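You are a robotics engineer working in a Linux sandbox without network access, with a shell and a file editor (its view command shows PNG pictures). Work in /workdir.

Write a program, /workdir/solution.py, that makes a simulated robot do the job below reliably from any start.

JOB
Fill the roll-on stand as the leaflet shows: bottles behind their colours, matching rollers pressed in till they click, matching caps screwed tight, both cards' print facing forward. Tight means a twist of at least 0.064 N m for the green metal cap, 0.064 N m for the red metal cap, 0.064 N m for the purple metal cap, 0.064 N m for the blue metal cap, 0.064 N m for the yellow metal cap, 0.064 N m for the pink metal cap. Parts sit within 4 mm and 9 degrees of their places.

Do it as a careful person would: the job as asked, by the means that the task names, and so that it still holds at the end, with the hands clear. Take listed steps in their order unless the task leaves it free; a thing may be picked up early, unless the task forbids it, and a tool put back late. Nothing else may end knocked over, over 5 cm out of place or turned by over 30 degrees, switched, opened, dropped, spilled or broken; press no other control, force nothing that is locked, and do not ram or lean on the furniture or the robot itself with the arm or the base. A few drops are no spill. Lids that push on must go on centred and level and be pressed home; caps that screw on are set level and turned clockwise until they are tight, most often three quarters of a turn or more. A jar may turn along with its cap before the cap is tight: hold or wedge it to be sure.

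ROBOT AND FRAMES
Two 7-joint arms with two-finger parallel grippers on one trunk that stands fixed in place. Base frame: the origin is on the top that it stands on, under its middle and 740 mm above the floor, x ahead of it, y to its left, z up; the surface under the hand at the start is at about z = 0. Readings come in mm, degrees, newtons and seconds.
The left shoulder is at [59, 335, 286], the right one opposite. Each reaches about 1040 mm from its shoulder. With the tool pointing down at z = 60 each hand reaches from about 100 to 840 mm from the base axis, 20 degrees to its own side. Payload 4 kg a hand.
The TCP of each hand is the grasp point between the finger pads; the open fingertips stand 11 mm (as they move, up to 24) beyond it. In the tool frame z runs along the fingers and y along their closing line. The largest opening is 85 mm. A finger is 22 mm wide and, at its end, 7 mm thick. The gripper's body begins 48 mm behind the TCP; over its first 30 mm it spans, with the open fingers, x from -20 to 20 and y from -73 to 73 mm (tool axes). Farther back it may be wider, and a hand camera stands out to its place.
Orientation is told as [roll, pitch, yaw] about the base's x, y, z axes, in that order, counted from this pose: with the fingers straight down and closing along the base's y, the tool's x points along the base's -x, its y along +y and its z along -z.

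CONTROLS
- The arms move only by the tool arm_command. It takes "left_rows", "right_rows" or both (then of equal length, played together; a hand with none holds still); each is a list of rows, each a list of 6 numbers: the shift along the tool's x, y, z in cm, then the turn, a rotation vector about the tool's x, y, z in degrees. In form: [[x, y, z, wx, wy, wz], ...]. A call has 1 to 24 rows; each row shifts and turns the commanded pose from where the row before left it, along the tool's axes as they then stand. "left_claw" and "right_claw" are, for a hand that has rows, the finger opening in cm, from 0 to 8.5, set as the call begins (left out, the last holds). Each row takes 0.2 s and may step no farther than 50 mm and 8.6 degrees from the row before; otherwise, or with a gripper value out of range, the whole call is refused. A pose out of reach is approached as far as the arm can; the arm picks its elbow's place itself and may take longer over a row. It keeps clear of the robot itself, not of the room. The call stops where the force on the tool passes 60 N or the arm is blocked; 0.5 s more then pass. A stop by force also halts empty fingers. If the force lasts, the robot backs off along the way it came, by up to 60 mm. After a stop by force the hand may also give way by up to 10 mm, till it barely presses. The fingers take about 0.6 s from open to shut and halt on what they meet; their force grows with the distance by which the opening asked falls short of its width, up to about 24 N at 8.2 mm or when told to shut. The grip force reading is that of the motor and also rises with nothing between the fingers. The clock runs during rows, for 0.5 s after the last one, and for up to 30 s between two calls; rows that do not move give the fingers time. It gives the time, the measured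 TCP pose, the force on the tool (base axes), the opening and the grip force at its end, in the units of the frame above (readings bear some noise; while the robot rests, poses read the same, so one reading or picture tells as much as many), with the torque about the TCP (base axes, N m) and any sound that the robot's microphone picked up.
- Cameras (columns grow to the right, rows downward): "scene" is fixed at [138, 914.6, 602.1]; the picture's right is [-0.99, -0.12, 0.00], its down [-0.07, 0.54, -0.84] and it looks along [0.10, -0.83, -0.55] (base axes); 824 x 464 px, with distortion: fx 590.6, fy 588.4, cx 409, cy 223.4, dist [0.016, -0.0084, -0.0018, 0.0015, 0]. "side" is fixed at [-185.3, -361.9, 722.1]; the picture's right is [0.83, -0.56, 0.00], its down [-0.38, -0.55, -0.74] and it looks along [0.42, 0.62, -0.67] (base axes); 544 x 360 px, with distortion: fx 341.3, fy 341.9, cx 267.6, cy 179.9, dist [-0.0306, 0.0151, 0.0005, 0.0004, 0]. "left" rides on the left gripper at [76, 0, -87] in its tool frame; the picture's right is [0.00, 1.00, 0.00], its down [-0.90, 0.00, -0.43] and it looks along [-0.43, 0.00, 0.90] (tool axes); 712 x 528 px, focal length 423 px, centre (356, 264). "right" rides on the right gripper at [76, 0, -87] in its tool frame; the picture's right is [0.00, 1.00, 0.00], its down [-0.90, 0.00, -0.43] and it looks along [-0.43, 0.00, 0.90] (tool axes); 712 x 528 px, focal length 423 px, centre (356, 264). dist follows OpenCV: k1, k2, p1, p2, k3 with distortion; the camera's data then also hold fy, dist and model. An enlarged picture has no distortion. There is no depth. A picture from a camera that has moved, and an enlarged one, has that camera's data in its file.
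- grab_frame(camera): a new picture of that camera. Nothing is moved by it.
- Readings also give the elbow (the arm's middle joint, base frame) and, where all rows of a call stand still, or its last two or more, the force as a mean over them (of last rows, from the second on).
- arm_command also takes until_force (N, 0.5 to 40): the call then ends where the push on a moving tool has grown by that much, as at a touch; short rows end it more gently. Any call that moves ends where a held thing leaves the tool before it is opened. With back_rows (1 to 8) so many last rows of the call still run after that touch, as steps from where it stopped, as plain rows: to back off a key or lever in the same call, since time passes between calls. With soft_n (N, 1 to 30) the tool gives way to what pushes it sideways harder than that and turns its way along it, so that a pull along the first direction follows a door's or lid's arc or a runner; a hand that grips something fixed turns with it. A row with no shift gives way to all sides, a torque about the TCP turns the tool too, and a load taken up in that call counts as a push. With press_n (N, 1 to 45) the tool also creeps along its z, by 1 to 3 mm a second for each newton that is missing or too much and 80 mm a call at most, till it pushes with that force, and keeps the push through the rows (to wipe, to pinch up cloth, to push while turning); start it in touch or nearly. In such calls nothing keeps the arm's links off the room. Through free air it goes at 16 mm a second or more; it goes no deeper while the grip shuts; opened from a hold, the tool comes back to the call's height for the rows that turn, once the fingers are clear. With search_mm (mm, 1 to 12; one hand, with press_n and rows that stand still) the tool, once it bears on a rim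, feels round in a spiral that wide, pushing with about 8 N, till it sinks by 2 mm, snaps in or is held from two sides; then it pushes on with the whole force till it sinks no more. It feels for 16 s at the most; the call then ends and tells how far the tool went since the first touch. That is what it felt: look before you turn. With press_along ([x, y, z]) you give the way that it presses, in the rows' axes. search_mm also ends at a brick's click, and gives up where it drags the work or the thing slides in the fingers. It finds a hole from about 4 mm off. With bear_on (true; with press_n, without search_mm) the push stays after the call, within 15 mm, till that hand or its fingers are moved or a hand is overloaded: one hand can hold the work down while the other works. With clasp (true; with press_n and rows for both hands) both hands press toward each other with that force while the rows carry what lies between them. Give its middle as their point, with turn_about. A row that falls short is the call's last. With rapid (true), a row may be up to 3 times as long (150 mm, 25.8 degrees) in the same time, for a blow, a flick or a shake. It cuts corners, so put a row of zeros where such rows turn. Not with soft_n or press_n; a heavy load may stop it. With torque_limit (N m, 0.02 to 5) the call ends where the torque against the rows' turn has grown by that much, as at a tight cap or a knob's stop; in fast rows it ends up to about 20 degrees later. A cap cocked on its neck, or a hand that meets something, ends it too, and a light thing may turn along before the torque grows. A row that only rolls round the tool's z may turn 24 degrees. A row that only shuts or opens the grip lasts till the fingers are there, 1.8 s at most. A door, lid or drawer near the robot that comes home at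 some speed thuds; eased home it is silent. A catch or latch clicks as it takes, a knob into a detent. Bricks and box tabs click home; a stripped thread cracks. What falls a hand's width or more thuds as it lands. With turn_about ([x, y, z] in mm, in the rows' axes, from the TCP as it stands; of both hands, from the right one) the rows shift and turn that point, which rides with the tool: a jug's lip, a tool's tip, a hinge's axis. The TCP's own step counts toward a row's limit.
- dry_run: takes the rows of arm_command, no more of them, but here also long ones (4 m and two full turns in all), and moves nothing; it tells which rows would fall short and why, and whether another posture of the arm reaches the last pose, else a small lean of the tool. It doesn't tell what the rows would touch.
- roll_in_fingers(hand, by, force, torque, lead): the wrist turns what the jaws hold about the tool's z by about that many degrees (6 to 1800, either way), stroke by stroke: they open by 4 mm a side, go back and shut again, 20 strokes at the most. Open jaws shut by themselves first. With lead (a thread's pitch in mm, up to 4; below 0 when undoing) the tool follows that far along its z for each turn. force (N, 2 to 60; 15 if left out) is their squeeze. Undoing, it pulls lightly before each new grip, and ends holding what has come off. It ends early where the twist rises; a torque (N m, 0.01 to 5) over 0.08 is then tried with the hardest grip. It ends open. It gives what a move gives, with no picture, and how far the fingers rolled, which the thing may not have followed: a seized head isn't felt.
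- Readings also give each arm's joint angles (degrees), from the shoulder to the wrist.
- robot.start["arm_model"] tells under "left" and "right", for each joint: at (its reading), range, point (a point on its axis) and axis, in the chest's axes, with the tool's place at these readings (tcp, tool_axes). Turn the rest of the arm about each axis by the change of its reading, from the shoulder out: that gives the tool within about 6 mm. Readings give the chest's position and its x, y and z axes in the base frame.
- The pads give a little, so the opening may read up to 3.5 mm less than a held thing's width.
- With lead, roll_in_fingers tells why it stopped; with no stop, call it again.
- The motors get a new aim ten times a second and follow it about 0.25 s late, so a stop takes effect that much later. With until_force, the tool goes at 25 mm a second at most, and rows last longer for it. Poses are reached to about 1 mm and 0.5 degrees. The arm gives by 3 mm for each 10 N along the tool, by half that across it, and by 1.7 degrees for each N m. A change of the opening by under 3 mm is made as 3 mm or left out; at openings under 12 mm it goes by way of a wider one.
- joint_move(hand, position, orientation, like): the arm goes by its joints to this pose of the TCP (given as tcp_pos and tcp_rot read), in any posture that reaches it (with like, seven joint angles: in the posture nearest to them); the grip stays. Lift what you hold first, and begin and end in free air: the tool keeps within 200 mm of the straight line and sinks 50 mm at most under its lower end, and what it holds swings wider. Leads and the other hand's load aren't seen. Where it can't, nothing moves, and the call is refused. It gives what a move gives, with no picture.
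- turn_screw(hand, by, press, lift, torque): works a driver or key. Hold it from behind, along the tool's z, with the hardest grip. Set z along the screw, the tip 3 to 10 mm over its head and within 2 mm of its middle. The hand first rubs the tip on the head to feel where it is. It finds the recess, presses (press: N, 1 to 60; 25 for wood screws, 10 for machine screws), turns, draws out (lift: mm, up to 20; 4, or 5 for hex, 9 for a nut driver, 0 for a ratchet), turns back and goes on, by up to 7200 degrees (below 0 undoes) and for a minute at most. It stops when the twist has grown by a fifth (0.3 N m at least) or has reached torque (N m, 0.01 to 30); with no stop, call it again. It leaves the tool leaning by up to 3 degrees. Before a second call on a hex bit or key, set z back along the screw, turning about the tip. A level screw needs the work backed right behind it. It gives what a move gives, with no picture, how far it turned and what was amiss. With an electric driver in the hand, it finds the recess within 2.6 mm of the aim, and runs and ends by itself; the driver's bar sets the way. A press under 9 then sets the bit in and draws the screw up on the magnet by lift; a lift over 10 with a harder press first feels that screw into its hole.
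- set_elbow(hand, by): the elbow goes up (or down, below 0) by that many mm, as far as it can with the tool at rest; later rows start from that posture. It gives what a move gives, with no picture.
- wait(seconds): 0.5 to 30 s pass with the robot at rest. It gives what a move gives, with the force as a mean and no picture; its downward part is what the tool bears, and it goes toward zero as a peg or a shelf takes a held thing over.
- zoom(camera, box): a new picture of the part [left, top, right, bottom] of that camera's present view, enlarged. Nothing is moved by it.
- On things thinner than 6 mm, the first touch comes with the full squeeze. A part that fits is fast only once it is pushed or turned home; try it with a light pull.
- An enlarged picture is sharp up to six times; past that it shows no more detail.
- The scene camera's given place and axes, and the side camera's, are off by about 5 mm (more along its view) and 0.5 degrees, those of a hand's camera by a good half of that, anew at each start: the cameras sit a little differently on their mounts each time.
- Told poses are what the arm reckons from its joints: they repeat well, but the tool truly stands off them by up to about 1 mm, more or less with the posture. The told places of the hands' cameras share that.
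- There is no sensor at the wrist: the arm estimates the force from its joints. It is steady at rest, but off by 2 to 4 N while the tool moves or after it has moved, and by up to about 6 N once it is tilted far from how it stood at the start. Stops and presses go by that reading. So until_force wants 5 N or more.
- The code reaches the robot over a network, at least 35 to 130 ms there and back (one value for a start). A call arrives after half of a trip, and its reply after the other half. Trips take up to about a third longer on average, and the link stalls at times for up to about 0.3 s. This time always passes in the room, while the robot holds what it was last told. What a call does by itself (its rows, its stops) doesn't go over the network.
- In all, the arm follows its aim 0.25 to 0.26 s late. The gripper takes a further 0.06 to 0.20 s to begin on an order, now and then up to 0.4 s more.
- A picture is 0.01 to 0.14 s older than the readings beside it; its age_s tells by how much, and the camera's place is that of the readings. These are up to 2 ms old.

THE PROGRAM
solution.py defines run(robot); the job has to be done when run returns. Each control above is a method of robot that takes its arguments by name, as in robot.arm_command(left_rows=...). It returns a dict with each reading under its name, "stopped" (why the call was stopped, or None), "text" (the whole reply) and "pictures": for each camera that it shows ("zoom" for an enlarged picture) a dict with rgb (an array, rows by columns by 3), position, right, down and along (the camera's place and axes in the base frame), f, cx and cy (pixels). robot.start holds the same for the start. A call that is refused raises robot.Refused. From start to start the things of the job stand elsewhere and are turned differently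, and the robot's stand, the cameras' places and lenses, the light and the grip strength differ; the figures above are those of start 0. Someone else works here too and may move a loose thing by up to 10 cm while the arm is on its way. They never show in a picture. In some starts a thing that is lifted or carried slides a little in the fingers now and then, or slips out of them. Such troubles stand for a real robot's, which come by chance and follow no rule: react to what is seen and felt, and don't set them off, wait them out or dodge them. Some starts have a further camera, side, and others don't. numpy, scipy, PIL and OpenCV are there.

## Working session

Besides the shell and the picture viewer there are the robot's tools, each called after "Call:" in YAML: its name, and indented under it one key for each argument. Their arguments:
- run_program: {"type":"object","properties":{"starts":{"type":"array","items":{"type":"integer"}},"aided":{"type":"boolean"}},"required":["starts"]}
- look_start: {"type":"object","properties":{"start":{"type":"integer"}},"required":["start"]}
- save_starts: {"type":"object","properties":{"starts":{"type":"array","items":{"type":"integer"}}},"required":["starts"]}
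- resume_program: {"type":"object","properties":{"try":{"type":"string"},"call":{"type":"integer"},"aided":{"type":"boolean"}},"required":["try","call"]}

Start 0 reads:
time: 0.0
left_tcp_pos: [372.8, 509.2, 347.6]
left_tcp_rot: [0.1, 0.0, 0.0]
left_contact_force: [0.0, 0.0, 0.0]
left_moment: [0.0, 0.0, 0.0]
left_opening: 85.1
left_gripper_force: 0.1
left_joint angles: [-7.8, 6.6, 25.5, 92.5, -2.8, 81.5, -146.5]
left_elbow: [110.0, 342.9, 704.1]
right_tcp_pos: [375.9, 25.0, 348.0]
right_tcp_rot: [0.0, -0.1, -0.2]
right_contact_force: [0.0, 0.0, 0.0]
right_moment: [0.0, 0.0, 0.0]
right_opening: 85.1
right_gripper_force: 0.0
right_joint angles: [48.6, 22.5, 0.6, 70.7, -0.2, 86.8, 131.8]
right_elbow: [170.0, -212.9, 675.0]
chest position: [0.0, 0.1, 285.8]
chest axes: [[1.0, -0.0004, 0.0], [0.0004, 1.0, 0.0], [0.0, 0.0, 1.0]]
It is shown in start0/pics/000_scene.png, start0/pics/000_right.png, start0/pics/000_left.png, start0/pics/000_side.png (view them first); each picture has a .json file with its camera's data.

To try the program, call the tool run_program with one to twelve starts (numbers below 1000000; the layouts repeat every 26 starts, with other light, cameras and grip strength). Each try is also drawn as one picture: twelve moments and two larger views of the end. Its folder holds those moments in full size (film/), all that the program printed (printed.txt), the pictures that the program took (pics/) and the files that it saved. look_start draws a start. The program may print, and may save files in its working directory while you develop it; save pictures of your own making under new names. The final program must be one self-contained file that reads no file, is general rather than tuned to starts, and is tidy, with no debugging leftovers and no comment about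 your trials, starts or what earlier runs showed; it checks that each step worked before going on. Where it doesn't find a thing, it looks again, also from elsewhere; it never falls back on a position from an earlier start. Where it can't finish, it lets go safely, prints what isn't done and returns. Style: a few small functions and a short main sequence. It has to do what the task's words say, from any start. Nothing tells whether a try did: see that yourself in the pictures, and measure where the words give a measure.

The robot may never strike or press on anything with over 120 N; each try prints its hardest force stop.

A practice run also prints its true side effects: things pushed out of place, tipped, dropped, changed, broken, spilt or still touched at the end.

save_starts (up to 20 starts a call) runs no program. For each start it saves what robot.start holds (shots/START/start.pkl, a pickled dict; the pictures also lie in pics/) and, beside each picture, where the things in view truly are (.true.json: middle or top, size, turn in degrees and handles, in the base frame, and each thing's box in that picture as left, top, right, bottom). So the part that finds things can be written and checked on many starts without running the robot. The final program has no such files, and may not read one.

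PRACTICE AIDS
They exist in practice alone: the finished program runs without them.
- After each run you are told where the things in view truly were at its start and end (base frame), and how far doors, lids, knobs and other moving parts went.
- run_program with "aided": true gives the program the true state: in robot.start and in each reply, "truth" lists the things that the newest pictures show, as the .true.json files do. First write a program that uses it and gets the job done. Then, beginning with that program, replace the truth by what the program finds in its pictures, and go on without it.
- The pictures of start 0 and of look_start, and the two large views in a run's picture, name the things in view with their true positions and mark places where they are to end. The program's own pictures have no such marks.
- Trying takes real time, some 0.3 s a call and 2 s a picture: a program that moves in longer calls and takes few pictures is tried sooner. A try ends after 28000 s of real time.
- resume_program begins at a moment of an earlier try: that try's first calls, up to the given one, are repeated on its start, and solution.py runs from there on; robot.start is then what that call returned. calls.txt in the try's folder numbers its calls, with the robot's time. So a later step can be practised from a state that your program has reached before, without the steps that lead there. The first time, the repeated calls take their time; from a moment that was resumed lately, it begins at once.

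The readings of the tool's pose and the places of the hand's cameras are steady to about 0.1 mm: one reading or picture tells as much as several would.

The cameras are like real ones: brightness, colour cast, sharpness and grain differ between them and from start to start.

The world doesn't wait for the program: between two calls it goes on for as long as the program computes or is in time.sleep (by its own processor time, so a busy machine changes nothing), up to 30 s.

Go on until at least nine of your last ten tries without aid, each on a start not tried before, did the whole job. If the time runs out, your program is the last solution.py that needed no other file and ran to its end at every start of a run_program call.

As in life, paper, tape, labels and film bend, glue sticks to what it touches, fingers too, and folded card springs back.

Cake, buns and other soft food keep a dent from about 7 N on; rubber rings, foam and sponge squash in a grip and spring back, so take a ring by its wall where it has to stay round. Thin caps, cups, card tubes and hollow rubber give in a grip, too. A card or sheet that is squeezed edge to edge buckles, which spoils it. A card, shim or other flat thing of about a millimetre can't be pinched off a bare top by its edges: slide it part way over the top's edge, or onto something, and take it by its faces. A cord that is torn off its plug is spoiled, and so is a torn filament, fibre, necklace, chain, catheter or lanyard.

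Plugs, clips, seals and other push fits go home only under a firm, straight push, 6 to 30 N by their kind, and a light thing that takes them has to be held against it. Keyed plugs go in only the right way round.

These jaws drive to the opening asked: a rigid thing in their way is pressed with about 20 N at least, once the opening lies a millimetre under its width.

```bash
cd /workdir; ls -laR . | head -50; nproc; free -g; python3 -c "import cv2, numpy, scipy; print(cv2.__version__, numpy.__version__, scipy.__version__)"; python3 --version
```

```text
.:
total 16
drwxr-xr-x  4 agent agent 4096 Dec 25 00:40 .
drwxr-xr-x 22 root  root  4096 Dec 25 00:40 ..
drwxr-xr-x  2 agent agent 4096 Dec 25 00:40 pics
drwxr-xr-x  3 agent agent 4096 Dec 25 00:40 start0

./pics:
total 8
drwxr-xr-x 2 agent agent 4096 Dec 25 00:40 .
drwxr-xr-x 4 agent agent 4096 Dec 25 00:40 ..

./start0:
total 12
drwxr-xr-x 3 agent agent 4096 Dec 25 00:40 .
drwxr-xr-x 4 agent agent 4096 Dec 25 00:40 ..
drwxr-xr-x 2 agent agent 4096 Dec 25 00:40 pics

./start0/pics:
total 1804
drwxr-xr-x 2 agent agent   4096 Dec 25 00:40 .
drwxr-xr-x 3 agent agent   4096 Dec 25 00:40 ..
-rw-r--r-- 1 agent agent    193 Jan  1  1970 000_left.json
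-rw-r--r-- 1 agent agent 436144 Jan  1  1970 000_left.png
-rw-r--r-- 1 agent agent    190 Jan  1  1970 000_right.json
-rw-r--r-- 1 agent agent 479587 Jan  1  1970 000_right.png
-rw-r--r-- 1 agent agent    274 Jan  1  1970 000_scene.json
-rw-r--r-- 1 agent agent 574661 Jan  1  1970 000_scene.png
-rw-r--r-- 1 agent agent    275 Jan  1  1970 000_side.json
-rw-r--r-- 1 agent agent 319840 Jan  1  1970 000_side.png
2
               total        used        free      shared  buff/cache   available
Mem:               3           0           3           0           0           3
Swap:              0           0           0
4.12.0 2.3.5 1.16.1
Python 3.13.15
```

View /workdir/start0/pics/000_scene.png

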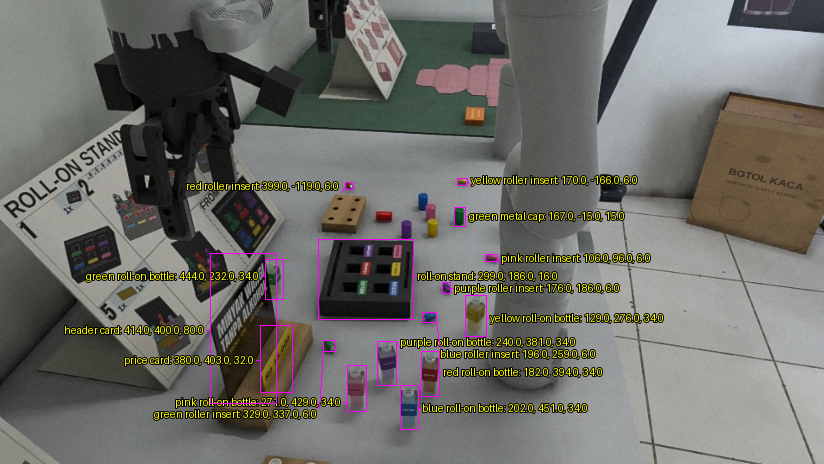

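View /workdir/start0/pics/000_right.png

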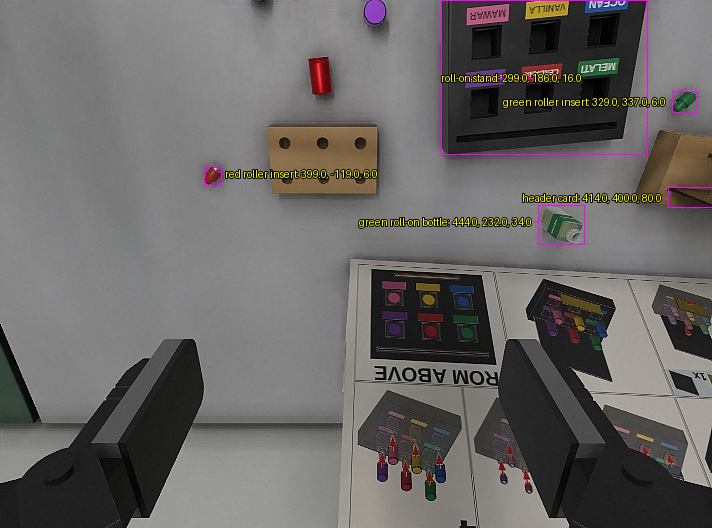

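View /workdir/start0/pics/000_left.png

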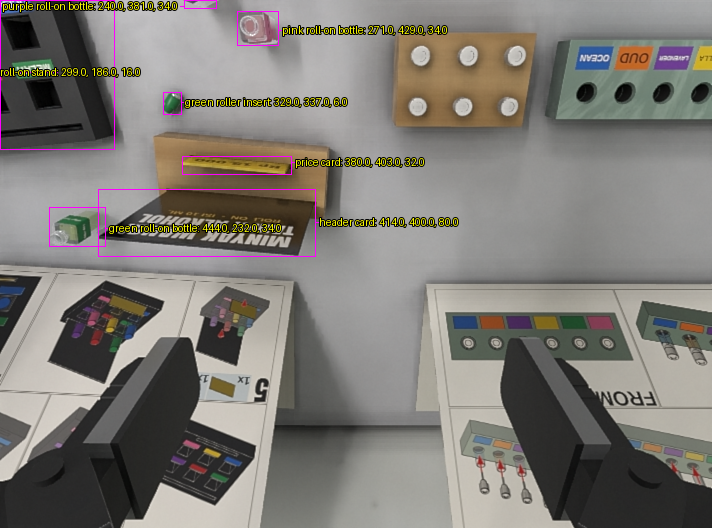

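View /workdir/start0/pics/000_side.png

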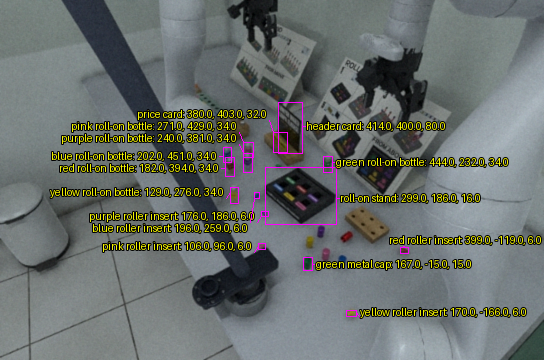

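Call:
save_starts:
  starts: [0,1,2,3,4,5,6,7,8,9,10,11,12]

```text
shots/0: start.pkl, pics/000_scene.true.json, pics/000_right.true.json, pics/000_left.true.json, pics/000_side.true.json
shots/1: start.pkl, pics/000_scene.true.json, pics/000_right.true.json, pics/000_left.true.json, pics/000_side.true.json
shots/2: start.pkl, pics/000_scene.true.json, pics/000_right.true.json, pics/000_left.true.json, pics/000_side.true.json
shots/3: start.pkl, pics/000_scene.true.json, pics/000_right.true.json, pics/000_left.true.json, pics/000_side.true.json
shots/4: start.pkl, pics/000_scene.true.json, pics/000_right.true.json, pics/000_left.true.json, pics/000_side.true.json
shots/5: start.pkl, pics/000_scene.true.json, pics/000_right.true.json, pics/000_left.true.json, pics/000_side.true.json
shots/6: start.pkl, pics/000_scene.true.json, pics/000_right.true.json, pics/000_left.true.json, pics/000_side.true.json
shots/7: start.pkl, pics/000_scene.true.json, pics/000_right.true.json, pics/000_left.true.json, pics/000_side.true.json
shots/8: start.pkl, pics/000_scene.true.json, pics/000_right.true.json, pics/000_left.true.json, pics/000_side.true.json
shots/9: start.pkl, pics/000_scene.true.json, pics/000_right.true.json, pics/000_left.true.json, pics/000_side.true.json
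shots/10: start.pkl, pics/000_scene.true.json, pics/000_right.true.json, pics/000_left.true.json, pics/000_side.true.json
shots/11: start.pkl, pics/000_scene.true.json, pics/000_right.true.json, pics/000_left.true.json, pics/000_side.true.json
shots/12: start.pkl, pics/000_scene.true.json, pics/000_right.true.json, pics/000_left.true.json, pics/000_side.true.json
```

```bash
cd /workdir; cat start0/pics/*.json; ls -R shots | head -40
```

```text
{"position": [295.6, 509.0, 434.3], "right": [-0.0007, 1.0, 0.0025], "down": [0.9029, -0.0004, 0.4299], "along": [0.4299, 0.0026, -0.9029], "f": 422.8, "cx": 356.0, "cy": 264.0, "age_s": 0.037}{"position": [299.2, 25.2, 434.4], "right": [0.003, 1.0, 0.0016], "down": [0.9023, -0.0034, 0.4309], "along": [0.4309, 0.0001, -0.9025], "f": 422.8, "cx": 356.0, "cy": 264.0, "age_s": 0.043}{"position": [138.0, 914.6, 602.1], "right": [-0.9924, -0.1228, 0.0], "down": [-0.0671, 0.5427, -0.8372], "along": [0.1028, -0.8309, -0.5469], "f": 590.6, "cx": 409.0, "cy": 223.4, "fy": 588.4, "dist": [0.016, -0.0084, -0.0018, 0.0015, 0], "model": "radial", "age_s": 0.044}{"position": [-185.3, -361.9, 722.1], "right": [0.8268, -0.5625, 0.0], "down": [-0.3754, -0.5517, -0.7448], "along": [0.4189, 0.6157, -0.6673], "f": 341.3, "cx": 267.6, "cy": 179.9, "fy": 341.9, "dist": [-0.0306, 0.0151, 0.0005, 0.0004, 0], "model": "radial", "age_s": 0.032}shots:
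0
1
10
11
12
2
3
4
5
6
7
8
9

shots/0:
pics
start.pkl

shots/0/pics:
000_left.json
000_left.png
000_left.true.json
000_right.json
000_right.png
000_right.true.json
000_scene.json
000_scene.png
000_scene.true.json
000_side.json
000_side.png
000_side.true.json

shots/1:
pics
start.pkl

shots/1/pics:
000_left.json
000_left.png
```

Call:
save_starts:
  starts: [13,14,15,16,17,18,19,20,21,22,23,24,25]

```text
shots/13: start.pkl, pics/000_scene.true.json, pics/000_right.true.json, pics/000_left.true.json, pics/000_side.true.json
shots/14: start.pkl, pics/000_scene.true.json, pics/000_right.true.json, pics/000_left.true.json, pics/000_side.true.json
shots/15: start.pkl, pics/000_scene.true.json, pics/000_right.true.json, pics/000_left.true.json, pics/000_side.true.json
shots/16: start.pkl, pics/000_scene.true.json, pics/000_right.true.json, pics/000_left.true.json, pics/000_side.true.json
shots/17: start.pkl, pics/000_scene.true.json, pics/000_right.true.json, pics/000_left.true.json, pics/000_side.true.json
shots/18: start.pkl, pics/000_scene.true.json, pics/000_right.true.json, pics/000_left.true.json, pics/000_side.true.json
shots/19: start.pkl, pics/000_scene.true.json, pics/000_right.true.json, pics/000_left.true.json, pics/000_side.true.json
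shots/20: start.pkl, pics/000_scene.true.json, pics/000_right.true.json, pics/000_left.true.json, pics/000_side.true.json
shots/21: start.pkl, pics/000_scene.true.json, pics/000_right.true.json, pics/000_left.true.json, pics/000_side.true.json
shots/22: start.pkl, pics/000_scene.true.json, pics/000_right.true.json, pics/000_left.true.json, pics/000_side.true.json
shots/23: start.pkl, pics/000_scene.true.json, pics/000_right.true.json, pics/000_left.true.json, pics/000_side.true.json
shots/24: start.pkl, pics/000_scene.true.json, pics/000_right.true.json, pics/000_left.true.json, pics/000_side.true.json
shots/25: start.pkl, pics/000_scene.true.json, pics/000_right.true.json, pics/000_left.true.json, pics/000_side.true.json
```

```bash
cd /workdir; cat shots/0/pics/000_scene.true.json; echo; cat shots/0/pics/000_right.true.json; echo; python3 -c "
import pickle
d=pickle.load(open('shots/0/start.pkl','rb'))
for k,v in d.items():
    if k=='pictures':
        for c,p in v.items(): print(c,{a:(b if a!='rgb' else b.shape) for a,b in p.items()})
    else: print(k,repr(v))
"
```

```text
{"time_s": 0.0, "things": [{"name": "roll-on stand", "centre": [299.0, 186.0, 16.0], "size": [160.0, 136.0, 32.0], "yaw": -85.0, "tilt": 0, "foot_top_z": [0.0, 32.0], "box": [318, 239, 413, 319]}, {"name": "green roll-on bottle", "centre": [444.0, 232.0, 34.0], "size": [20.0, 20.0, 67.0], "yaw": -99.0, "tilt": 0, "foot_top_z": [0.0, 67.0], "box": [265, 259, 283, 299]}, {"name": "red roll-on bottle", "centre": [182.0, 394.0, 34.0], "size": [20.0, 20.0, 67.0], "yaw": -90.0, "tilt": 0, "foot_top_z": [0.0, 67.0], "box": [421, 351, 439, 396]}, {"name": "purple roll-on bottle", "centre": [240.0, 381.0, 34.0], "size": [20.0, 20.0, 67.0], "yaw": -67.0, "tilt": 0, "foot_top_z": [0.0, 67.0], "box": [377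, 341, 396, 385]}, {"name": "blue roll-on bottle", "centre": [202.0, 451.0, 34.0], "size": [20.0, 20.0, 67.0], "yaw": -83.0, "tilt": 0, "foot_top_z": [0.0, 67.0], "box": [400, 385, 418, 429]}, {"name": "yellow roll-on bottle", "centre": [129.0, 276.0, 34.0], "size": [20.0, 20.0, 67.0], "yaw": -122.0, "tilt": 0, "foot_top_z": [0.0, 67.0], "box": [465, 295, 486, 336]}, {"name": "pink roll-on bottle", "centre": [271.0, 429.0, 34.0], "size": [20.0, 20.0, 67.0], "yaw": -86.0, "tilt": 0, "foot_top_z": [0.0, 67.0], "box": [347, 365, 366, 411]}, {"name": "header card", "centre": [414.0, 400.0, 80.0], "size": [140.0, 2.0, 150.0], "yaw": -95.0, "tilt": 0, "foot_top_z": [5.0, 155.0], "box": [210, 253, 276, 403]}, {"name": "price card", "centre": [380.0, 403.0, 32.0], "size": [90.0, 2.0, 54.0], "yaw": -95.0, "tilt": 0, "foot_top_z": [5.0, 59.0], "box": [260, 325, 292, 392]}, {"name": "green roller insert", "centre": [329.0, 337.0, 6.0], "size": [12.0, 12.0, 20.0], "yaw": -130.0, "tilt": 90, "foot_top_z": [0.0, 12.0], "box": [323, 340, 335, 351]}, {"name": "red roller insert", "centre": [399.0, -119.0, 6.0], "size": [12.0, 12.0, 20.0], "yaw": -135.0, "tilt": 90, "foot_top_z": [0.0, 12.0], "box": [345, 182, 353, 189]}, {"name": "purple roller insert", "centre": [176.0, 186.0, 6.0], "size": [12.0, 12.0, 20.0], "yaw": 22.0, "tilt": 90, "foot_top_z": [0.0, 12.0], "box": [442, 282, 450, 293]}, {"name": "blue roller insert", "centre": [196.0, 259.0, 6.0], "size": [12.0, 12.0, 20.0], "yaw": 119.0, "tilt": 90, "foot_top_z": [0.0, 12.0], "box": [422, 312, 436, 322]}, {"name": "yellow roller insert", "centre": [170.0, -166.0, 6.0], "size": [12.0, 12.0, 20.0], "yaw": 79.0, "tilt": 90, "foot_top_z": [0.0, 12.0], "box": [457, 178, 467, 185]}, {"name": "pink roller insert", "centre": [106.0, 96.0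, 6.0], "size": [12.0, 12.0, 20.0], "yaw": 86.0, "tilt": 90, "foot_top_z": [0.0, 12.0], "box": [485, 254, 497, 261]}, {"name": "green metal cap", "centre": [167.0, -15.0, 15.0], "size": [19.0, 19.0, 30.0], "yaw": -94.0, "tilt": 0, "foot_top_z": [0.0, 30.0], "box": [454, 207, 465, 226]}]}
{"time_s": 0.0, "things": [{"name": "roll-on stand", "centre": [299.0, 186.0, 16.0], "size": [160.0, 136.0, 32.0], "yaw": -85.0, "tilt": 0, "foot_top_z": [0.0, 32.0], "box": [441, 0, 647, 154]}, {"name": "green roll-on bottle", "centre": [444.0, 232.0, 34.0], "size": [20.0, 20.0, 67.0], "yaw": -99.0, "tilt": 0, "foot_top_z": [0.0, 67.0], "box": [538, 205, 584, 244]}, {"name": "red roll-on bottle", "centre": [182.0, 394.0, 34.0], "size": [20.0, 20.0, 67.0], "yaw": -90.0, "tilt": 0, "foot_top_z": [0.0, 67.0]}, {"name": "purple roll-on bottle", "centre": [240.0, 381.0, 34.0], "size": [20.0, 20.0, 67.0], "yaw": -67.0, "tilt": 0, "foot_top_z": [0.0, 67.0]}, {"name": "blue roll-on bottle", "centre": [202.0, 451.0, 34.0], "size": [20.0, 20.0, 67.0], "yaw": -83.0, "tilt": 0, "foot_top_z": [0.0, 67.0]}, {"name": "yellow roll-on bottle", "centre": [129.0, 276.0, 34.0], "size": [20.0, 20.0, 67.0], "yaw": -122.0, "tilt": 0, "foot_top_z": [0.0, 67.0]}, {"name": "pink roll-on bottle", "centre": [271.0, 429.0, 34.0], "size": [20.0, 20.0, 67.0], "yaw": -86.0, "tilt": 0, "foot_top_z": [0.0, 67.0]}, {"name": "header card", "centre": [414.0, 400.0, 80.0], "size": [140.0, 2.0, 150.0], "yaw": -95.0, "tilt": 0, "foot_top_z": [5.0, 155.0], "box": [668, 187, 712, 207]}, {"name": "price card", "centre": [380.0, 403.0, 32.0], "size": [90.0, 2.0, 54.0], "yaw": -95.0, "tilt": 0, "foot_top_z": [5.0, 59.0]}, {"name": "green roller insert", "centre": [329.0, 337.0, 6.0], "size": [12.0, 12.0, 20.0], "yaw": -130.0, "tilt":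 90, "foot_top_z": [0.0, 12.0], "box": [672, 91, 697, 112]}, {"name": "red roller insert", "centre": [399.0, -119.0, 6.0], "size": [12.0, 12.0, 20.0], "yaw": -135.0, "tilt": 90, "foot_top_z": [0.0, 12.0], "box": [204, 166, 221, 185]}, {"name": "purple roller insert", "centre": [176.0, 186.0, 6.0], "size": [12.0, 12.0, 20.0], "yaw": 22.0, "tilt": 90, "foot_top_z": [0.0, 12.0]}, {"name": "blue roller insert", "centre": [196.0, 259.0, 6.0], "size": [12.0, 12.0, 20.0], "yaw": 119.0, "tilt": 90, "foot_top_z": [0.0, 12.0]}, {"name": "yellow roller insert", "centre": [170.0, -166.0, 6.0], "size": [12.0, 12.0, 20.0], "yaw": 79.0, "tilt": 90, "foot_top_z": [0.0, 12.0]}, {"name": "pink roller insert", "centre": [106.0, 96.0, 6.0], "size": [12.0, 12.0, 20.0], "yaw": 86.0, "tilt": 90, "foot_top_z": [0.0, 12.0]}, {"name": "green metal cap", "centre": [167.0, -15.0, 15.0], "size": [19.0, 19.0, 30.0], "yaw": -94.0, "tilt": 0, "foot_top_z": [0.0, 30.0]}]}
stopped None
text 'time: 0.0\nleft_tcp_pos: [372.8, 509.2, 347.6]\nleft_tcp_rot: [0.1, 0.0, 0.0]\nleft_contact_force: [0.0, 0.0, 0.0]\nleft_moment: [0.0, 0.0, 0.0]\nleft_opening: 85.1\nleft_gripper_force: 0.1\nleft_joint angles: [-7.8, 6.6, 25.5, 92.5, -2.8, 81.5, -146.5]\nleft_elbow: [110.0, 342.9, 704.1]\nright_tcp_pos: [375.9, 25.0, 348.0]\nright_tcp_rot: [0.0, -0.1, -0.2]\nright_contact_force: [0.0, 0.0, 0.0]\nright_moment: [0.0, 0.0, 0.0]\nright_opening: 85.1\nright_gripper_force: 0.0\nright_joint angles: [48.6, 22.5, 0.6, 70.7, -0.2, 86.8, 131.8]\nright_elbow: [170.0, -212.9, 675.0]\nchest position: [0.0, 0.1, 285.8]\nchest axes: [[1.0, -0.0004, 0.0], [0.0004, 1.0, 0.0], [0.0, 0.0, 1.0]]'
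time 0.0
left_tcp_pos [372.8, 509.2, 347.6]
left_tcp_rot [0.1, 0.0, 0.0]
left_contact_force [0.0, 0.0, 0.0]
left_moment [0.0, 0.0, 0.0]
left_opening 85.1
left_gripper_force 0.1
left_joint angles [-7.8, 6.6, 25.5, 92.5, -2.8, 81.5, -146.5]
left_elbow [110.0, 342.9, 704.1]
right_tcp_pos [375.9, 25.0, 348.0]
right_tcp_rot [0.0, -0.1, -0.2]
right_contact_force [0.0, 0.0, 0.0]
right_moment [0.0, 0.0, 0.0]
right_opening 85.1
right_gripper_force 0.0
right_joint angles [48.6, 22.5, 0.6, 70.7, -0.2, 86.8, 131.8]
right_elbow [170.0, -212.9, 675.0]
chest position [0.0, 0.1, 285.8]
chest axes [[1.0, -0.0004, 0.0], [0.0004, 1.0, 0.0], [0.0, 0.0, 1.0]]
scene {'position': array([138. , 914.6, 602.1]), 'right': array([-0.9924, -0.1228,  0.    ]), 'down': array([-0.0671,  0.5427, -0.8372]), 'along': array([ 0.1028, -0.8309, -0.5469]), 'f': 590.6, 'cx': 409.0, 'cy': 223.4, 'fy': 588.4, 'dist': array([ 0.016 , -0.0084, -0.0018,  0.0015,  0.    ]), 'model': 'radial', 'age_s': 0.044, 'rgb': (464, 824, 3)}
right {'position': array([299.2,  25.2, 434.4]), 'right': array([0.003 , 1.    , 0.0016]), 'down': array([ 0.9023, -0.0034,  0.4309]), 'along': array([ 4.309e-01,  1.000e-04, -9.025e-01]), 'f': 422.8, 'cx': 356.0, 'cy': 264.0, 'age_s': 0.043, 'rgb': (528, 712, 3)}
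left {'position': array([295.6, 509. , 434.3]), 'right': array([-7.0e-04,  1.0e+00,  2.5e-03]), 'down': array([ 9.029e-01, -4.000e-04,  4.299e-01]), 'along': array([ 0.4299,  0.0026, -0.9029]), 'f': 422.8, 'cx': 356.0, 'cy': 264.0, 'age_s': 0.037, 'rgb': (528, 712, 3)}
side {'position': array([-185.3, -361.9,  722.1]), 'right': array([ 0.8268, -0.5625,  0.    ]), 'down': array([-0.3754, -0.5517, -0.7448]), 'along': array([ 0.4189,  0.6157, -0.6673]), 'f': 341.3, 'cx': 267.6, 'cy': 179.9, 'fy': 341.9, 'dist': array([-0.0306,  0.0151,  0.0005,  0.0004,  0.    ]), 'model': 'radial', 'age_s': 0.032, 'rgb': (360, 544, 3)}
arm_model {'left': {'at': [-7.77, 6.58, 25.53, 92.48, -2.82, 81.54, -146.49], 'range': [[-175.0, 175.0], [-126.0, 126.0], [-175.0, 175.0], [2.0, 145.0], [-175.0, 175.0], [-117.0, 117.0], [-175.0, 175.0]], 'point': [[60.0, 330.0, -128.3], [59.3, 335.3, 0.0], [82.3, 344.9, 209.0], [109.7, 342.8, 417.7], [285.0, 451.5, 386.9], [372.4, 509.3, 371.4], [372.5, 509.3, 204.0]], 'axis': [[0.0, 0.0, -1.0], [-0.1351, 0.9908, 0.0], [0.1136, 0.0155, 0.9934], [-0.5461, 0.8362, 0.0494], [0.8243, 0.547, -0.1463], [-0.5528, 0.8333, 0.0008], [0.0002, 0.0011, -1.0]], 'slides': [False, False, False, False, False, False, False], 'tcp': [372.5, 509.5, 61.9], 'tool_axes': [[-1.0, -0.0008, -0.0002], [-0.0008, 1.0, 0.0011], [0.0002, 0.0011, -1.0]]}, 'right': {'at': [48.61, 22.48, 0.64, 70.66, -0.21, 86.8, 131.84], 'range': [[-175.0, 175.0], [-126.0, 126.0], [-175.0, 175.0], [2.0, 145.0], [-175.0, 175.0], [-117.0, 117.0], [-175.0, 175.0]], 'point': [[60.0, -330.0, -128.3], [64.0, -333.6, 0.0], [122.0, -277.4, 194.4], [170.4, -212.8, 388.8], [304.9, -53.9, 377.4], [375.6, 24.9, 371.6], [375.6, 25.0, 204.1]], 'axis': [[0.0, 0.0, 1.0], [-0.7502, 0.6612, 0.0], [-0.2528, -0.2868, -0.924],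 [-0.7434, 0.6689, -0.0043], [-0.668, -0.7421, 0.0547], [-0.7433, 0.669, -0.0006], [-0.0013, -0.0004, 1.0]], 'slides': [False, False, False, False, False, False, False], 'tcp': [375.8, 25.1, 62.1], 'tool_axes': [[-1.0, 0.0027, -0.0013], [0.0027, 1.0, 0.0004], [0.0013, 0.0004, -1.0]]}}
```

```bash
cd /workdir; python3 -c "
import pickle, json, glob
for s in range(26):
    d=pickle.load(open(f'shots/{s}/start.pkl','rb'))
    T={}
    for f in sorted(glob.glob(f'shots/{s}/pics/*.true.json')):
        for t in json.load(open(f))['things']: T[t['name']]=t
    print('==',s,list(d['pictures']),d['left_tcp_pos'],d['right_tcp_pos'],d['pictures']['scene']['position'],d['pictures']['scene']['rgb'].shape,d['pictures']['left']['rgb'].shape,d['pictures']['left']['f'])
    if s<6:
      for n,t in T.items(): print('   ',n,t['centre'],t['size'],t['yaw'],t['tilt'])
"
mkdir -p dev; python3 -c "
import cv2,numpy as np
for k in range(0,26,6):
    ims=[cv2.resize(cv2.imread(f'/workdir/shots/{s}/pics/000_scene.png'),(824,464)) for s in range(k,min(k+6,26))]
    while len(ims)<6: ims.append(ims[0]*0)
    cv2.imwrite(f'/workdir/dev/m{k}.png',np.vstack([np.hstack(ims[i:i+2]) for i in (0,2,4)]))
"
```

```text
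== 0 ['scene', 'right', 'left', 'side'] [372.8, 509.2, 347.6] [375.9, 25.0, 348.0] [138.  914.6 602.1] (464, 824, 3) (528, 712, 3) 422.8
    roll-on stand [299.0, 186.0, 16.0] [160.0, 136.0, 32.0] -85.0 0
    green roll-on bottle [444.0, 232.0, 34.0] [20.0, 20.0, 67.0] -99.0 0
    red roll-on bottle [182.0, 394.0, 34.0] [20.0, 20.0, 67.0] -90.0 0
    purple roll-on bottle [240.0, 381.0, 34.0] [20.0, 20.0, 67.0] -67.0 0
    blue roll-on bottle [202.0, 451.0, 34.0] [20.0, 20.0, 67.0] -83.0 0
    yellow roll-on bottle [129.0, 276.0, 34.0] [20.0, 20.0, 67.0] -122.0 0
    pink roll-on bottle [271.0, 429.0, 34.0] [20.0, 20.0, 67.0] -86.0 0
    header card [414.0, 400.0, 80.0] [140.0, 2.0, 150.0] -95.0 0
    price card [380.0, 403.0, 32.0] [90.0, 2.0, 54.0] -95.0 0
    green roller insert [329.0, 337.0, 6.0] [12.0, 12.0, 20.0] -130.0 90
    red roller insert [399.0, -119.0, 6.0] [12.0, 12.0, 20.0] -135.0 90
    purple roller insert [176.0, 186.0, 6.0] [12.0, 12.0, 20.0] 22.0 90
    blue roller insert [196.0, 259.0, 6.0] [12.0, 12.0, 20.0] 119.0 90
    yellow roller insert [170.0, -166.0, 6.0] [12.0, 12.0, 20.0] 79.0 90
    pink roller insert [106.0, 96.0, 6.0] [12.0, 12.0, 20.0] 86.0 90
    green metal cap [167.0, -15.0, 15.0] [19.0, 19.0, 30.0] -94.0 0
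== 1 ['scene', 'right', 'left', 'side'] [422.6, 622.3, 273.1] [373.2, 44.4, 254.1] [790.5 766.  723.6] (464, 824, 3) (528, 712, 3) 422.8
    roll-on stand [237.0, 235.0, 16.0] [160.0, 136.0, 32.0] -130.0 0
    green roll-on bottle [308.0, 358.0, 34.0] [20.0, 20.0, 67.0] -132.0 0
    red roll-on bottle [396.0, 294.0, 34.0] [20.0, 20.0, 67.0] -151.0 0
    purple roll-on bottle [323.0, 404.0, 34.0] [20.0, 20.0, 67.0] -106.0 0
    blue roll-on bottle [366.0, 480.0, 34.0] [20.0, 20.0, 67.0] -97.0 0
    yellow roll-on bottle [193.0, 337.0, 34.0] [20.0, 20.0, 67.0] -117.0 0
    pink roll-on bottle [360.0, 381.0, 34.0] [20.0, 20.0, 67.0] -148.0 0
    header card [465.0, 220.0, 80.0] [140.0, 2.0, 150.0] -124.0 0
    price card [437.0, 239.0, 32.0] [90.0, 2.0, 54.0] -124.0 0
    green roller insert [11.0, 212.0, 6.0] [12.0, 12.0, 20.0] 83.0 90
    red roller insert [268.0, -50.0, 6.0] [12.0, 12.0, 20.0] 117.0 90
    purple roller insert [312.0, 94.0, 6.0] [12.0, 12.0, 20.0] -104.0 90
    blue roller insert [69.0, 232.0, 6.0] [12.0, 12.0, 20.0] 17.0 90
    yellow roller insert [113.0, 263.0, 6.0] [12.0, 12.0, 20.0] -165.0 90
    pink roller insert [203.0, -73.0, 6.0] [12.0, 12.0, 20.0] -112.0 90
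    green metal cap [22.0, 79.0, 9.0] [19.0, 19.0, 30.0] -72.0 90
== 2 ['scene', 'right', 'left', 'side'] [430.3, 555.9, 332.6] [370.6, 65.5, 259.6] [-327.3  208.1  881.1] (464, 824, 3) (528, 712, 3) 422.8
    roll-on stand [236.0, 235.0, 16.0] [160.0, 136.0, 32.0] 143.0 0
    green roll-on bottle [388.0, 256.0, 34.0] [20.0, 20.0, 67.0] -113.0 0
    red roll-on bottle [467.0, 392.0, 34.0] [20.0, 20.0, 67.0] 15.0 0
    purple roll-on bottle [268.0, 384.0, 34.0] [20.0, 20.0, 67.0] -130.0 0
    blue roll-on bottle [359.0, 511.0, 34.0] [20.0, 20.0, 67.0] -128.0 0
    yellow roll-on bottle [350.0, 304.0, 34.0] [20.0, 20.0, 67.0] -70.0 0
    pink roll-on bottle [333.0, 398.0, 34.0] [20.0, 20.0, 67.0] -158.0 0
    header card [533.0, 294.0, 80.0] [140.0, 2.0, 150.0] -110.0 0
    price card [501.0, 306.0, 32.0] [90.0, 2.0, 54.0] -110.0 0
    green roller insert [278.0, -30.0, 6.0] [12.0, 12.0, 20.0] 174.0 90
    red roller insert [336.0, 89.0, 6.0] [12.0, 12.0, 20.0] 140.0 90
    purple roller insert [288.0, 120.0, 6.0] [12.0, 12.0, 20.0] -138.0 90
    blue roller insert [382.0, 60.0, 6.0] [12.0, 12.0, 20.0] 148.0 90
    yellow roller insert [6.0, 98.0, 6.0] [12.0, 12.0, 20.0] 97.0 90
    pink roller insert [384.0, 143.0, 6.0] [12.0, 12.0, 20.0] -156.0 90
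    green metal cap [114.0, -40.0, 15.0] [19.0, 19.0, 30.0] -103.0 0
== 3 ['scene', 'right', 'left', 'side'] [397.6, 555.2, 330.4] [375.2, 27.5, 248.4] [263.  923.1 685.7] (464, 824, 3) (528, 712, 3) 422.8
    roll-on stand [255.0, 142.0, 16.0] [160.0, 136.0, 32.0] -89.0 0
    green roll-on bottle [250.0, 303.0, 34.0] [20.0, 20.0, 67.0] 19.0 0
    red roll-on bottle [150.0, 296.0, 34.0] [20.0, 20.0, 67.0] -112.0 0
    purple roll-on bottle [149.0, 356.0, 34.0] [20.0, 20.0, 67.0] 106.0 0
    blue roll-on bottle [208.0, 416.0, 34.0] [20.0, 20.0, 67.0] -83.0 0
    yellow roll-on bottle [217.0, 342.0, 34.0] [20.0, 20.0, 67.0] -79.0 0
    pink roll-on bottle [189.0, 284.0, 34.0] [20.0, 20.0, 67.0] -87.0 0
    header card [362.0, 366.0, 80.0] [140.0, 2.0, 150.0] -105.0 0
    price card [329.0, 375.0, 32.0] [90.0, 2.0, 54.0] -105.0 0
    green roller insert [359.0, 210.0, 6.0] [12.0, 12.0, 20.0] -7.0 90
    red roller insert [386.0, 92.0, 6.0] [12.0, 12.0, 20.0] 123.0 90
    purple roller insert [136.0, -136.0, 6.0] [12.0, 12.0, 20.0] -147.0 90
    blue roller insert [219.0, -181.0, 6.0] [12.0, 12.0, 20.0] 72.0 90
    yellow roller insert [432.0, 68.0, 6.0] [12.0, 12.0, 20.0] -124.0 90
    pink roller insert [458.0, -141.0, 6.0] [12.0, 12.0, 20.0] -105.0 90
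    green metal cap [208.0, -103.0, 9.0] [19.0, 19.0, 30.0] 5.0 90
== 4 ['scene', 'right', 'left', 'side'] [522.7, 426.0, 248.0] [368.0, -76.9, 336.0] [ 268.3 -841.2 1113.7] (464, 824, 3) (528, 712, 3) 422.8
    roll-on stand [238.0, 46.0, 16.0] [160.0, 136.0, 32.0] 23.0 0
    green roll-on bottle [284.0, 203.0, 34.0] [20.0, 20.0, 67.0] -90.0 0
    red roll-on bottle [154.0, 306.0, 34.0] [20.0, 20.0, 67.0] -108.0 0
    purple roll-on bottle [121.0, 200.0, 34.0] [20.0, 20.0, 67.0] -65.0 0
    blue roll-on bottle [178.0, 239.0, 34.0] [20.0, 20.0, 67.0] -95.0 0
    yellow roll-on bottle [226.0, 206.0, 34.0] [20.0, 20.0, 67.0] -103.0 0
    pink roll-on bottle [278.0, 286.0, 34.0] [20.0, 20.0, 67.0] -120.0 0
    header card [384.0, 284.0, 80.0] [140.0, 2.0, 150.0] -104.0 0
    price card [351.0, 292.0, 32.0] [90.0, 2.0, 54.0] -104.0 0
    green roller insert [128.0, -230.0, 6.0] [12.0, 12.0, 20.0] 164.0 90
    red roller insert [270.0, -325.0, 6.0] [12.0, 12.0, 20.0] 54.0 90
    purple roller insert [134.0, -171.0, 6.0] [12.0, 12.0, 20.0] -12.0 90
    blue roller insert [371.0, 143.0, 6.0] [12.0, 12.0, 20.0] 102.0 90
    yellow roller insert [398.0, -8.0, 6.0] [12.0, 12.0, 20.0] -166.0 90
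    pink roller insert [99.0, -121.0, 6.0] [12.0, 12.0, 20.0] 158.0 90
    green metal cap [278.0, -269.0, 9.0] [19.0, 19.0, 30.0] 57.0 90
== 5 ['scene', 'right', 'left', 'side'] [452.0, 452.3, 252.8] [375.0, 23.8, 305.2] [-644.8 -100.5  992.2] (464, 824, 3) (528, 712, 3) 422.8
    roll-on stand [262.0, 121.0, 16.0] [160.0, 136.0, 32.0] -136.0 0
    green roll-on bottle [296.0, 306.0, 34.0] [20.0, 20.0, 67.0] -162.0 0
    red roll-on bottle [469.0, 329.0, 34.0] [20.0, 20.0, 67.0] -141.0 0
    purple roll-on bottle [245.0, 277.0, 34.0] [20.0, 20.0, 67.0] -154.0 0
    blue roll-on bottle [318.0, 366.0, 34.0] [20.0, 20.0, 67.0] -149.0 0
    yellow roll-on bottle [235.0, 325.0, 34.0] [20.0, 20.0, 67.0] 155.0 0
    pink roll-on bottle [369.0, 241.0, 34.0] [20.0, 20.0, 67.0] 164.0 0
    header card [477.0, 206.0, 80.0] [140.0, 2.0, 150.0] -143.0 0
    price card [456.0, 233.0, 32.0] [90.0, 2.0, 54.0] -143.0 0
    green roller insert [287.0, -15.0, 6.0] [12.0, 12.0, 20.0] 110.0 90
    red roller insert [175.0, 236.0, 6.0] [12.0, 12.0, 20.0] -53.0 90
    purple roller insert [163.0, -18.0, 6.0] [12.0, 12.0, 20.0] 49.0 90
    blue roller insert [89.0, -110.0, 6.0] [12.0, 12.0, 20.0] 86.0 90
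    yellow roller insert [73.0, -147.0, 6.0] [12.0, 12.0, 20.0] -141.0 90
    pink roller insert [41.0, 206.0, 6.0] [12.0, 12.0, 20.0] -64.0 90
    green metal cap [78.0, 158.0, 9.0] [19.0, 19.0, 30.0] -109.0 90
== 6 ['scene', 'right', 'left', 'side'] [422.0, 342.5, 318.3] [376.2, 9.4, 354.0] [-218.  -169.1  731.3] (464, 824, 3) (528, 712, 3) 422.8
== 7 ['scene', 'right', 'left', 'side'] [429.9, 486.0, 319.8] [452.8, 79.4, 300.6] [ 531.4 -531.5  669.9] (464, 824, 3) (528, 712, 3) 422.8
== 8 ['scene', 'right', 'left', 'side'] [476.1, 467.6, 321.6] [376.1, -2.8, 252.9] [-440.1  -84.7  723.5] (464, 824, 3) (528, 712, 3) 422.8
== 9 ['scene', 'right', 'left', 'side'] [543.6, -7.3, 317.9] [412.5, -590.0, 297.3] [  -92.6 -1391.2   830.6] (464, 824, 3) (528, 712, 3) 422.8
== 10 ['scene', 'right', 'left', 'side'] [541.2, -47.9, 306.5] [425.2, -613.0, 265.0] [-61.  365.7 661.5] (464, 824, 3) (528, 712, 3) 422.8
== 11 ['scene', 'right', 'left', 'side'] [371.9, 513.8, 340.8] [374.3, 35.4, 254.3] [-149.1 -275.4  697.8] (464, 824, 3) (528, 712, 3) 422.8
== 12 ['scene', 'right', 'left', 'side'] [455.3, 599.1, 285.1] [376.0, 11.9, 354.8] [-227.3 -346.1  785.1] (464, 824, 3) (528, 712, 3) 422.8
== 13 ['scene', 'right', 'left', 'side'] [379.2, 448.1, 333.2] [375.8, 28.7, 272.7] [-237.3   79.7  857.3] (464, 824, 3) (528, 712, 3) 422.8
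== 14 ['scene', 'right', 'left', 'side'] [511.5, 477.0, 301.9] [374.6, -34.8, 285.8] [387.  732.2 858.6] (464, 824, 3) (528, 712, 3) 422.8
== 15 ['scene', 'right', 'left', 'side'] [466.7, 497.6, 291.3] [376.2, 21.0, 295.3] [350.6 886.4 772.4] (464, 824, 3) (528, 712, 3) 422.8
== 16 ['scene', 'right', 'left', 'side'] [430.8, 585.8, 271.3] [370.4, 66.9, 327.2] [746.  717.6 724.3] (464, 824, 3) (528, 712, 3) 422.8
== 17 ['scene', 'right', 'left', 'side'] [541.8, -43.3, 315.8] [454.2, -599.8, 246.0] [-179.2 -877.1  882.4] (464, 824, 3) (528, 712, 3) 422.8
== 18 ['scene', 'right', 'left', 'side'] [389.4, 379.3, 329.0] [375.8, -16.1, 341.2] [-270.  -456.9  673.2] (464, 824, 3) (528, 712, 3) 422.8
== 19 ['scene', 'right', 'left', 'side'] [454.0, 443.2, 275.3] [375.8, 18.3, 354.4] [-306.1 -197.7  777. ] (464, 824, 3) (528, 712, 3) 422.8
== 20 ['scene', 'right', 'left', 'side'] [461.1, 503.0, 332.0] [375.4, 26.5, 351.5] [-233.1   72.1  894.4] (464, 824, 3) (528, 712, 3) 422.8
== 21 ['scene', 'right', 'left', 'side'] [543.0, -18.8, 327.9] [64.6, -801.9, 288.6] [-377.8 -978.1  867. ] (464, 824, 3) (528, 712, 3) 422.8
== 22 ['scene', 'right', 'left', 'side'] [411.2, 424.4, 342.2] [375.9, -0.8, 308.7] [-188.5 -394.6  772.8] (464, 824, 3) (528, 712, 3) 422.8
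== 23 ['scene', 'right', 'left', 'side'] [446.1, 311.1, 325.2] [375.6, -22.4, 347.7] [ 364.3 -641.6  582.3] (464, 824, 3) (528, 712, 3) 422.8
== 24 ['scene', 'right', 'left', 'side'] [441.4, 617.8, 251.3] [375.2, 24.6, 349.9] [-187.3 -258.7  854.8] (464, 824, 3) (528, 712, 3) 422.8
== 25 ['scene', 'right', 'left', 'side'] [423.9, 621.7, 252.5] [373.4, 43.2, 249.5] [-193.4 -338.   767.4] (464, 824, 3) (528, 712, 3) 422.8
```

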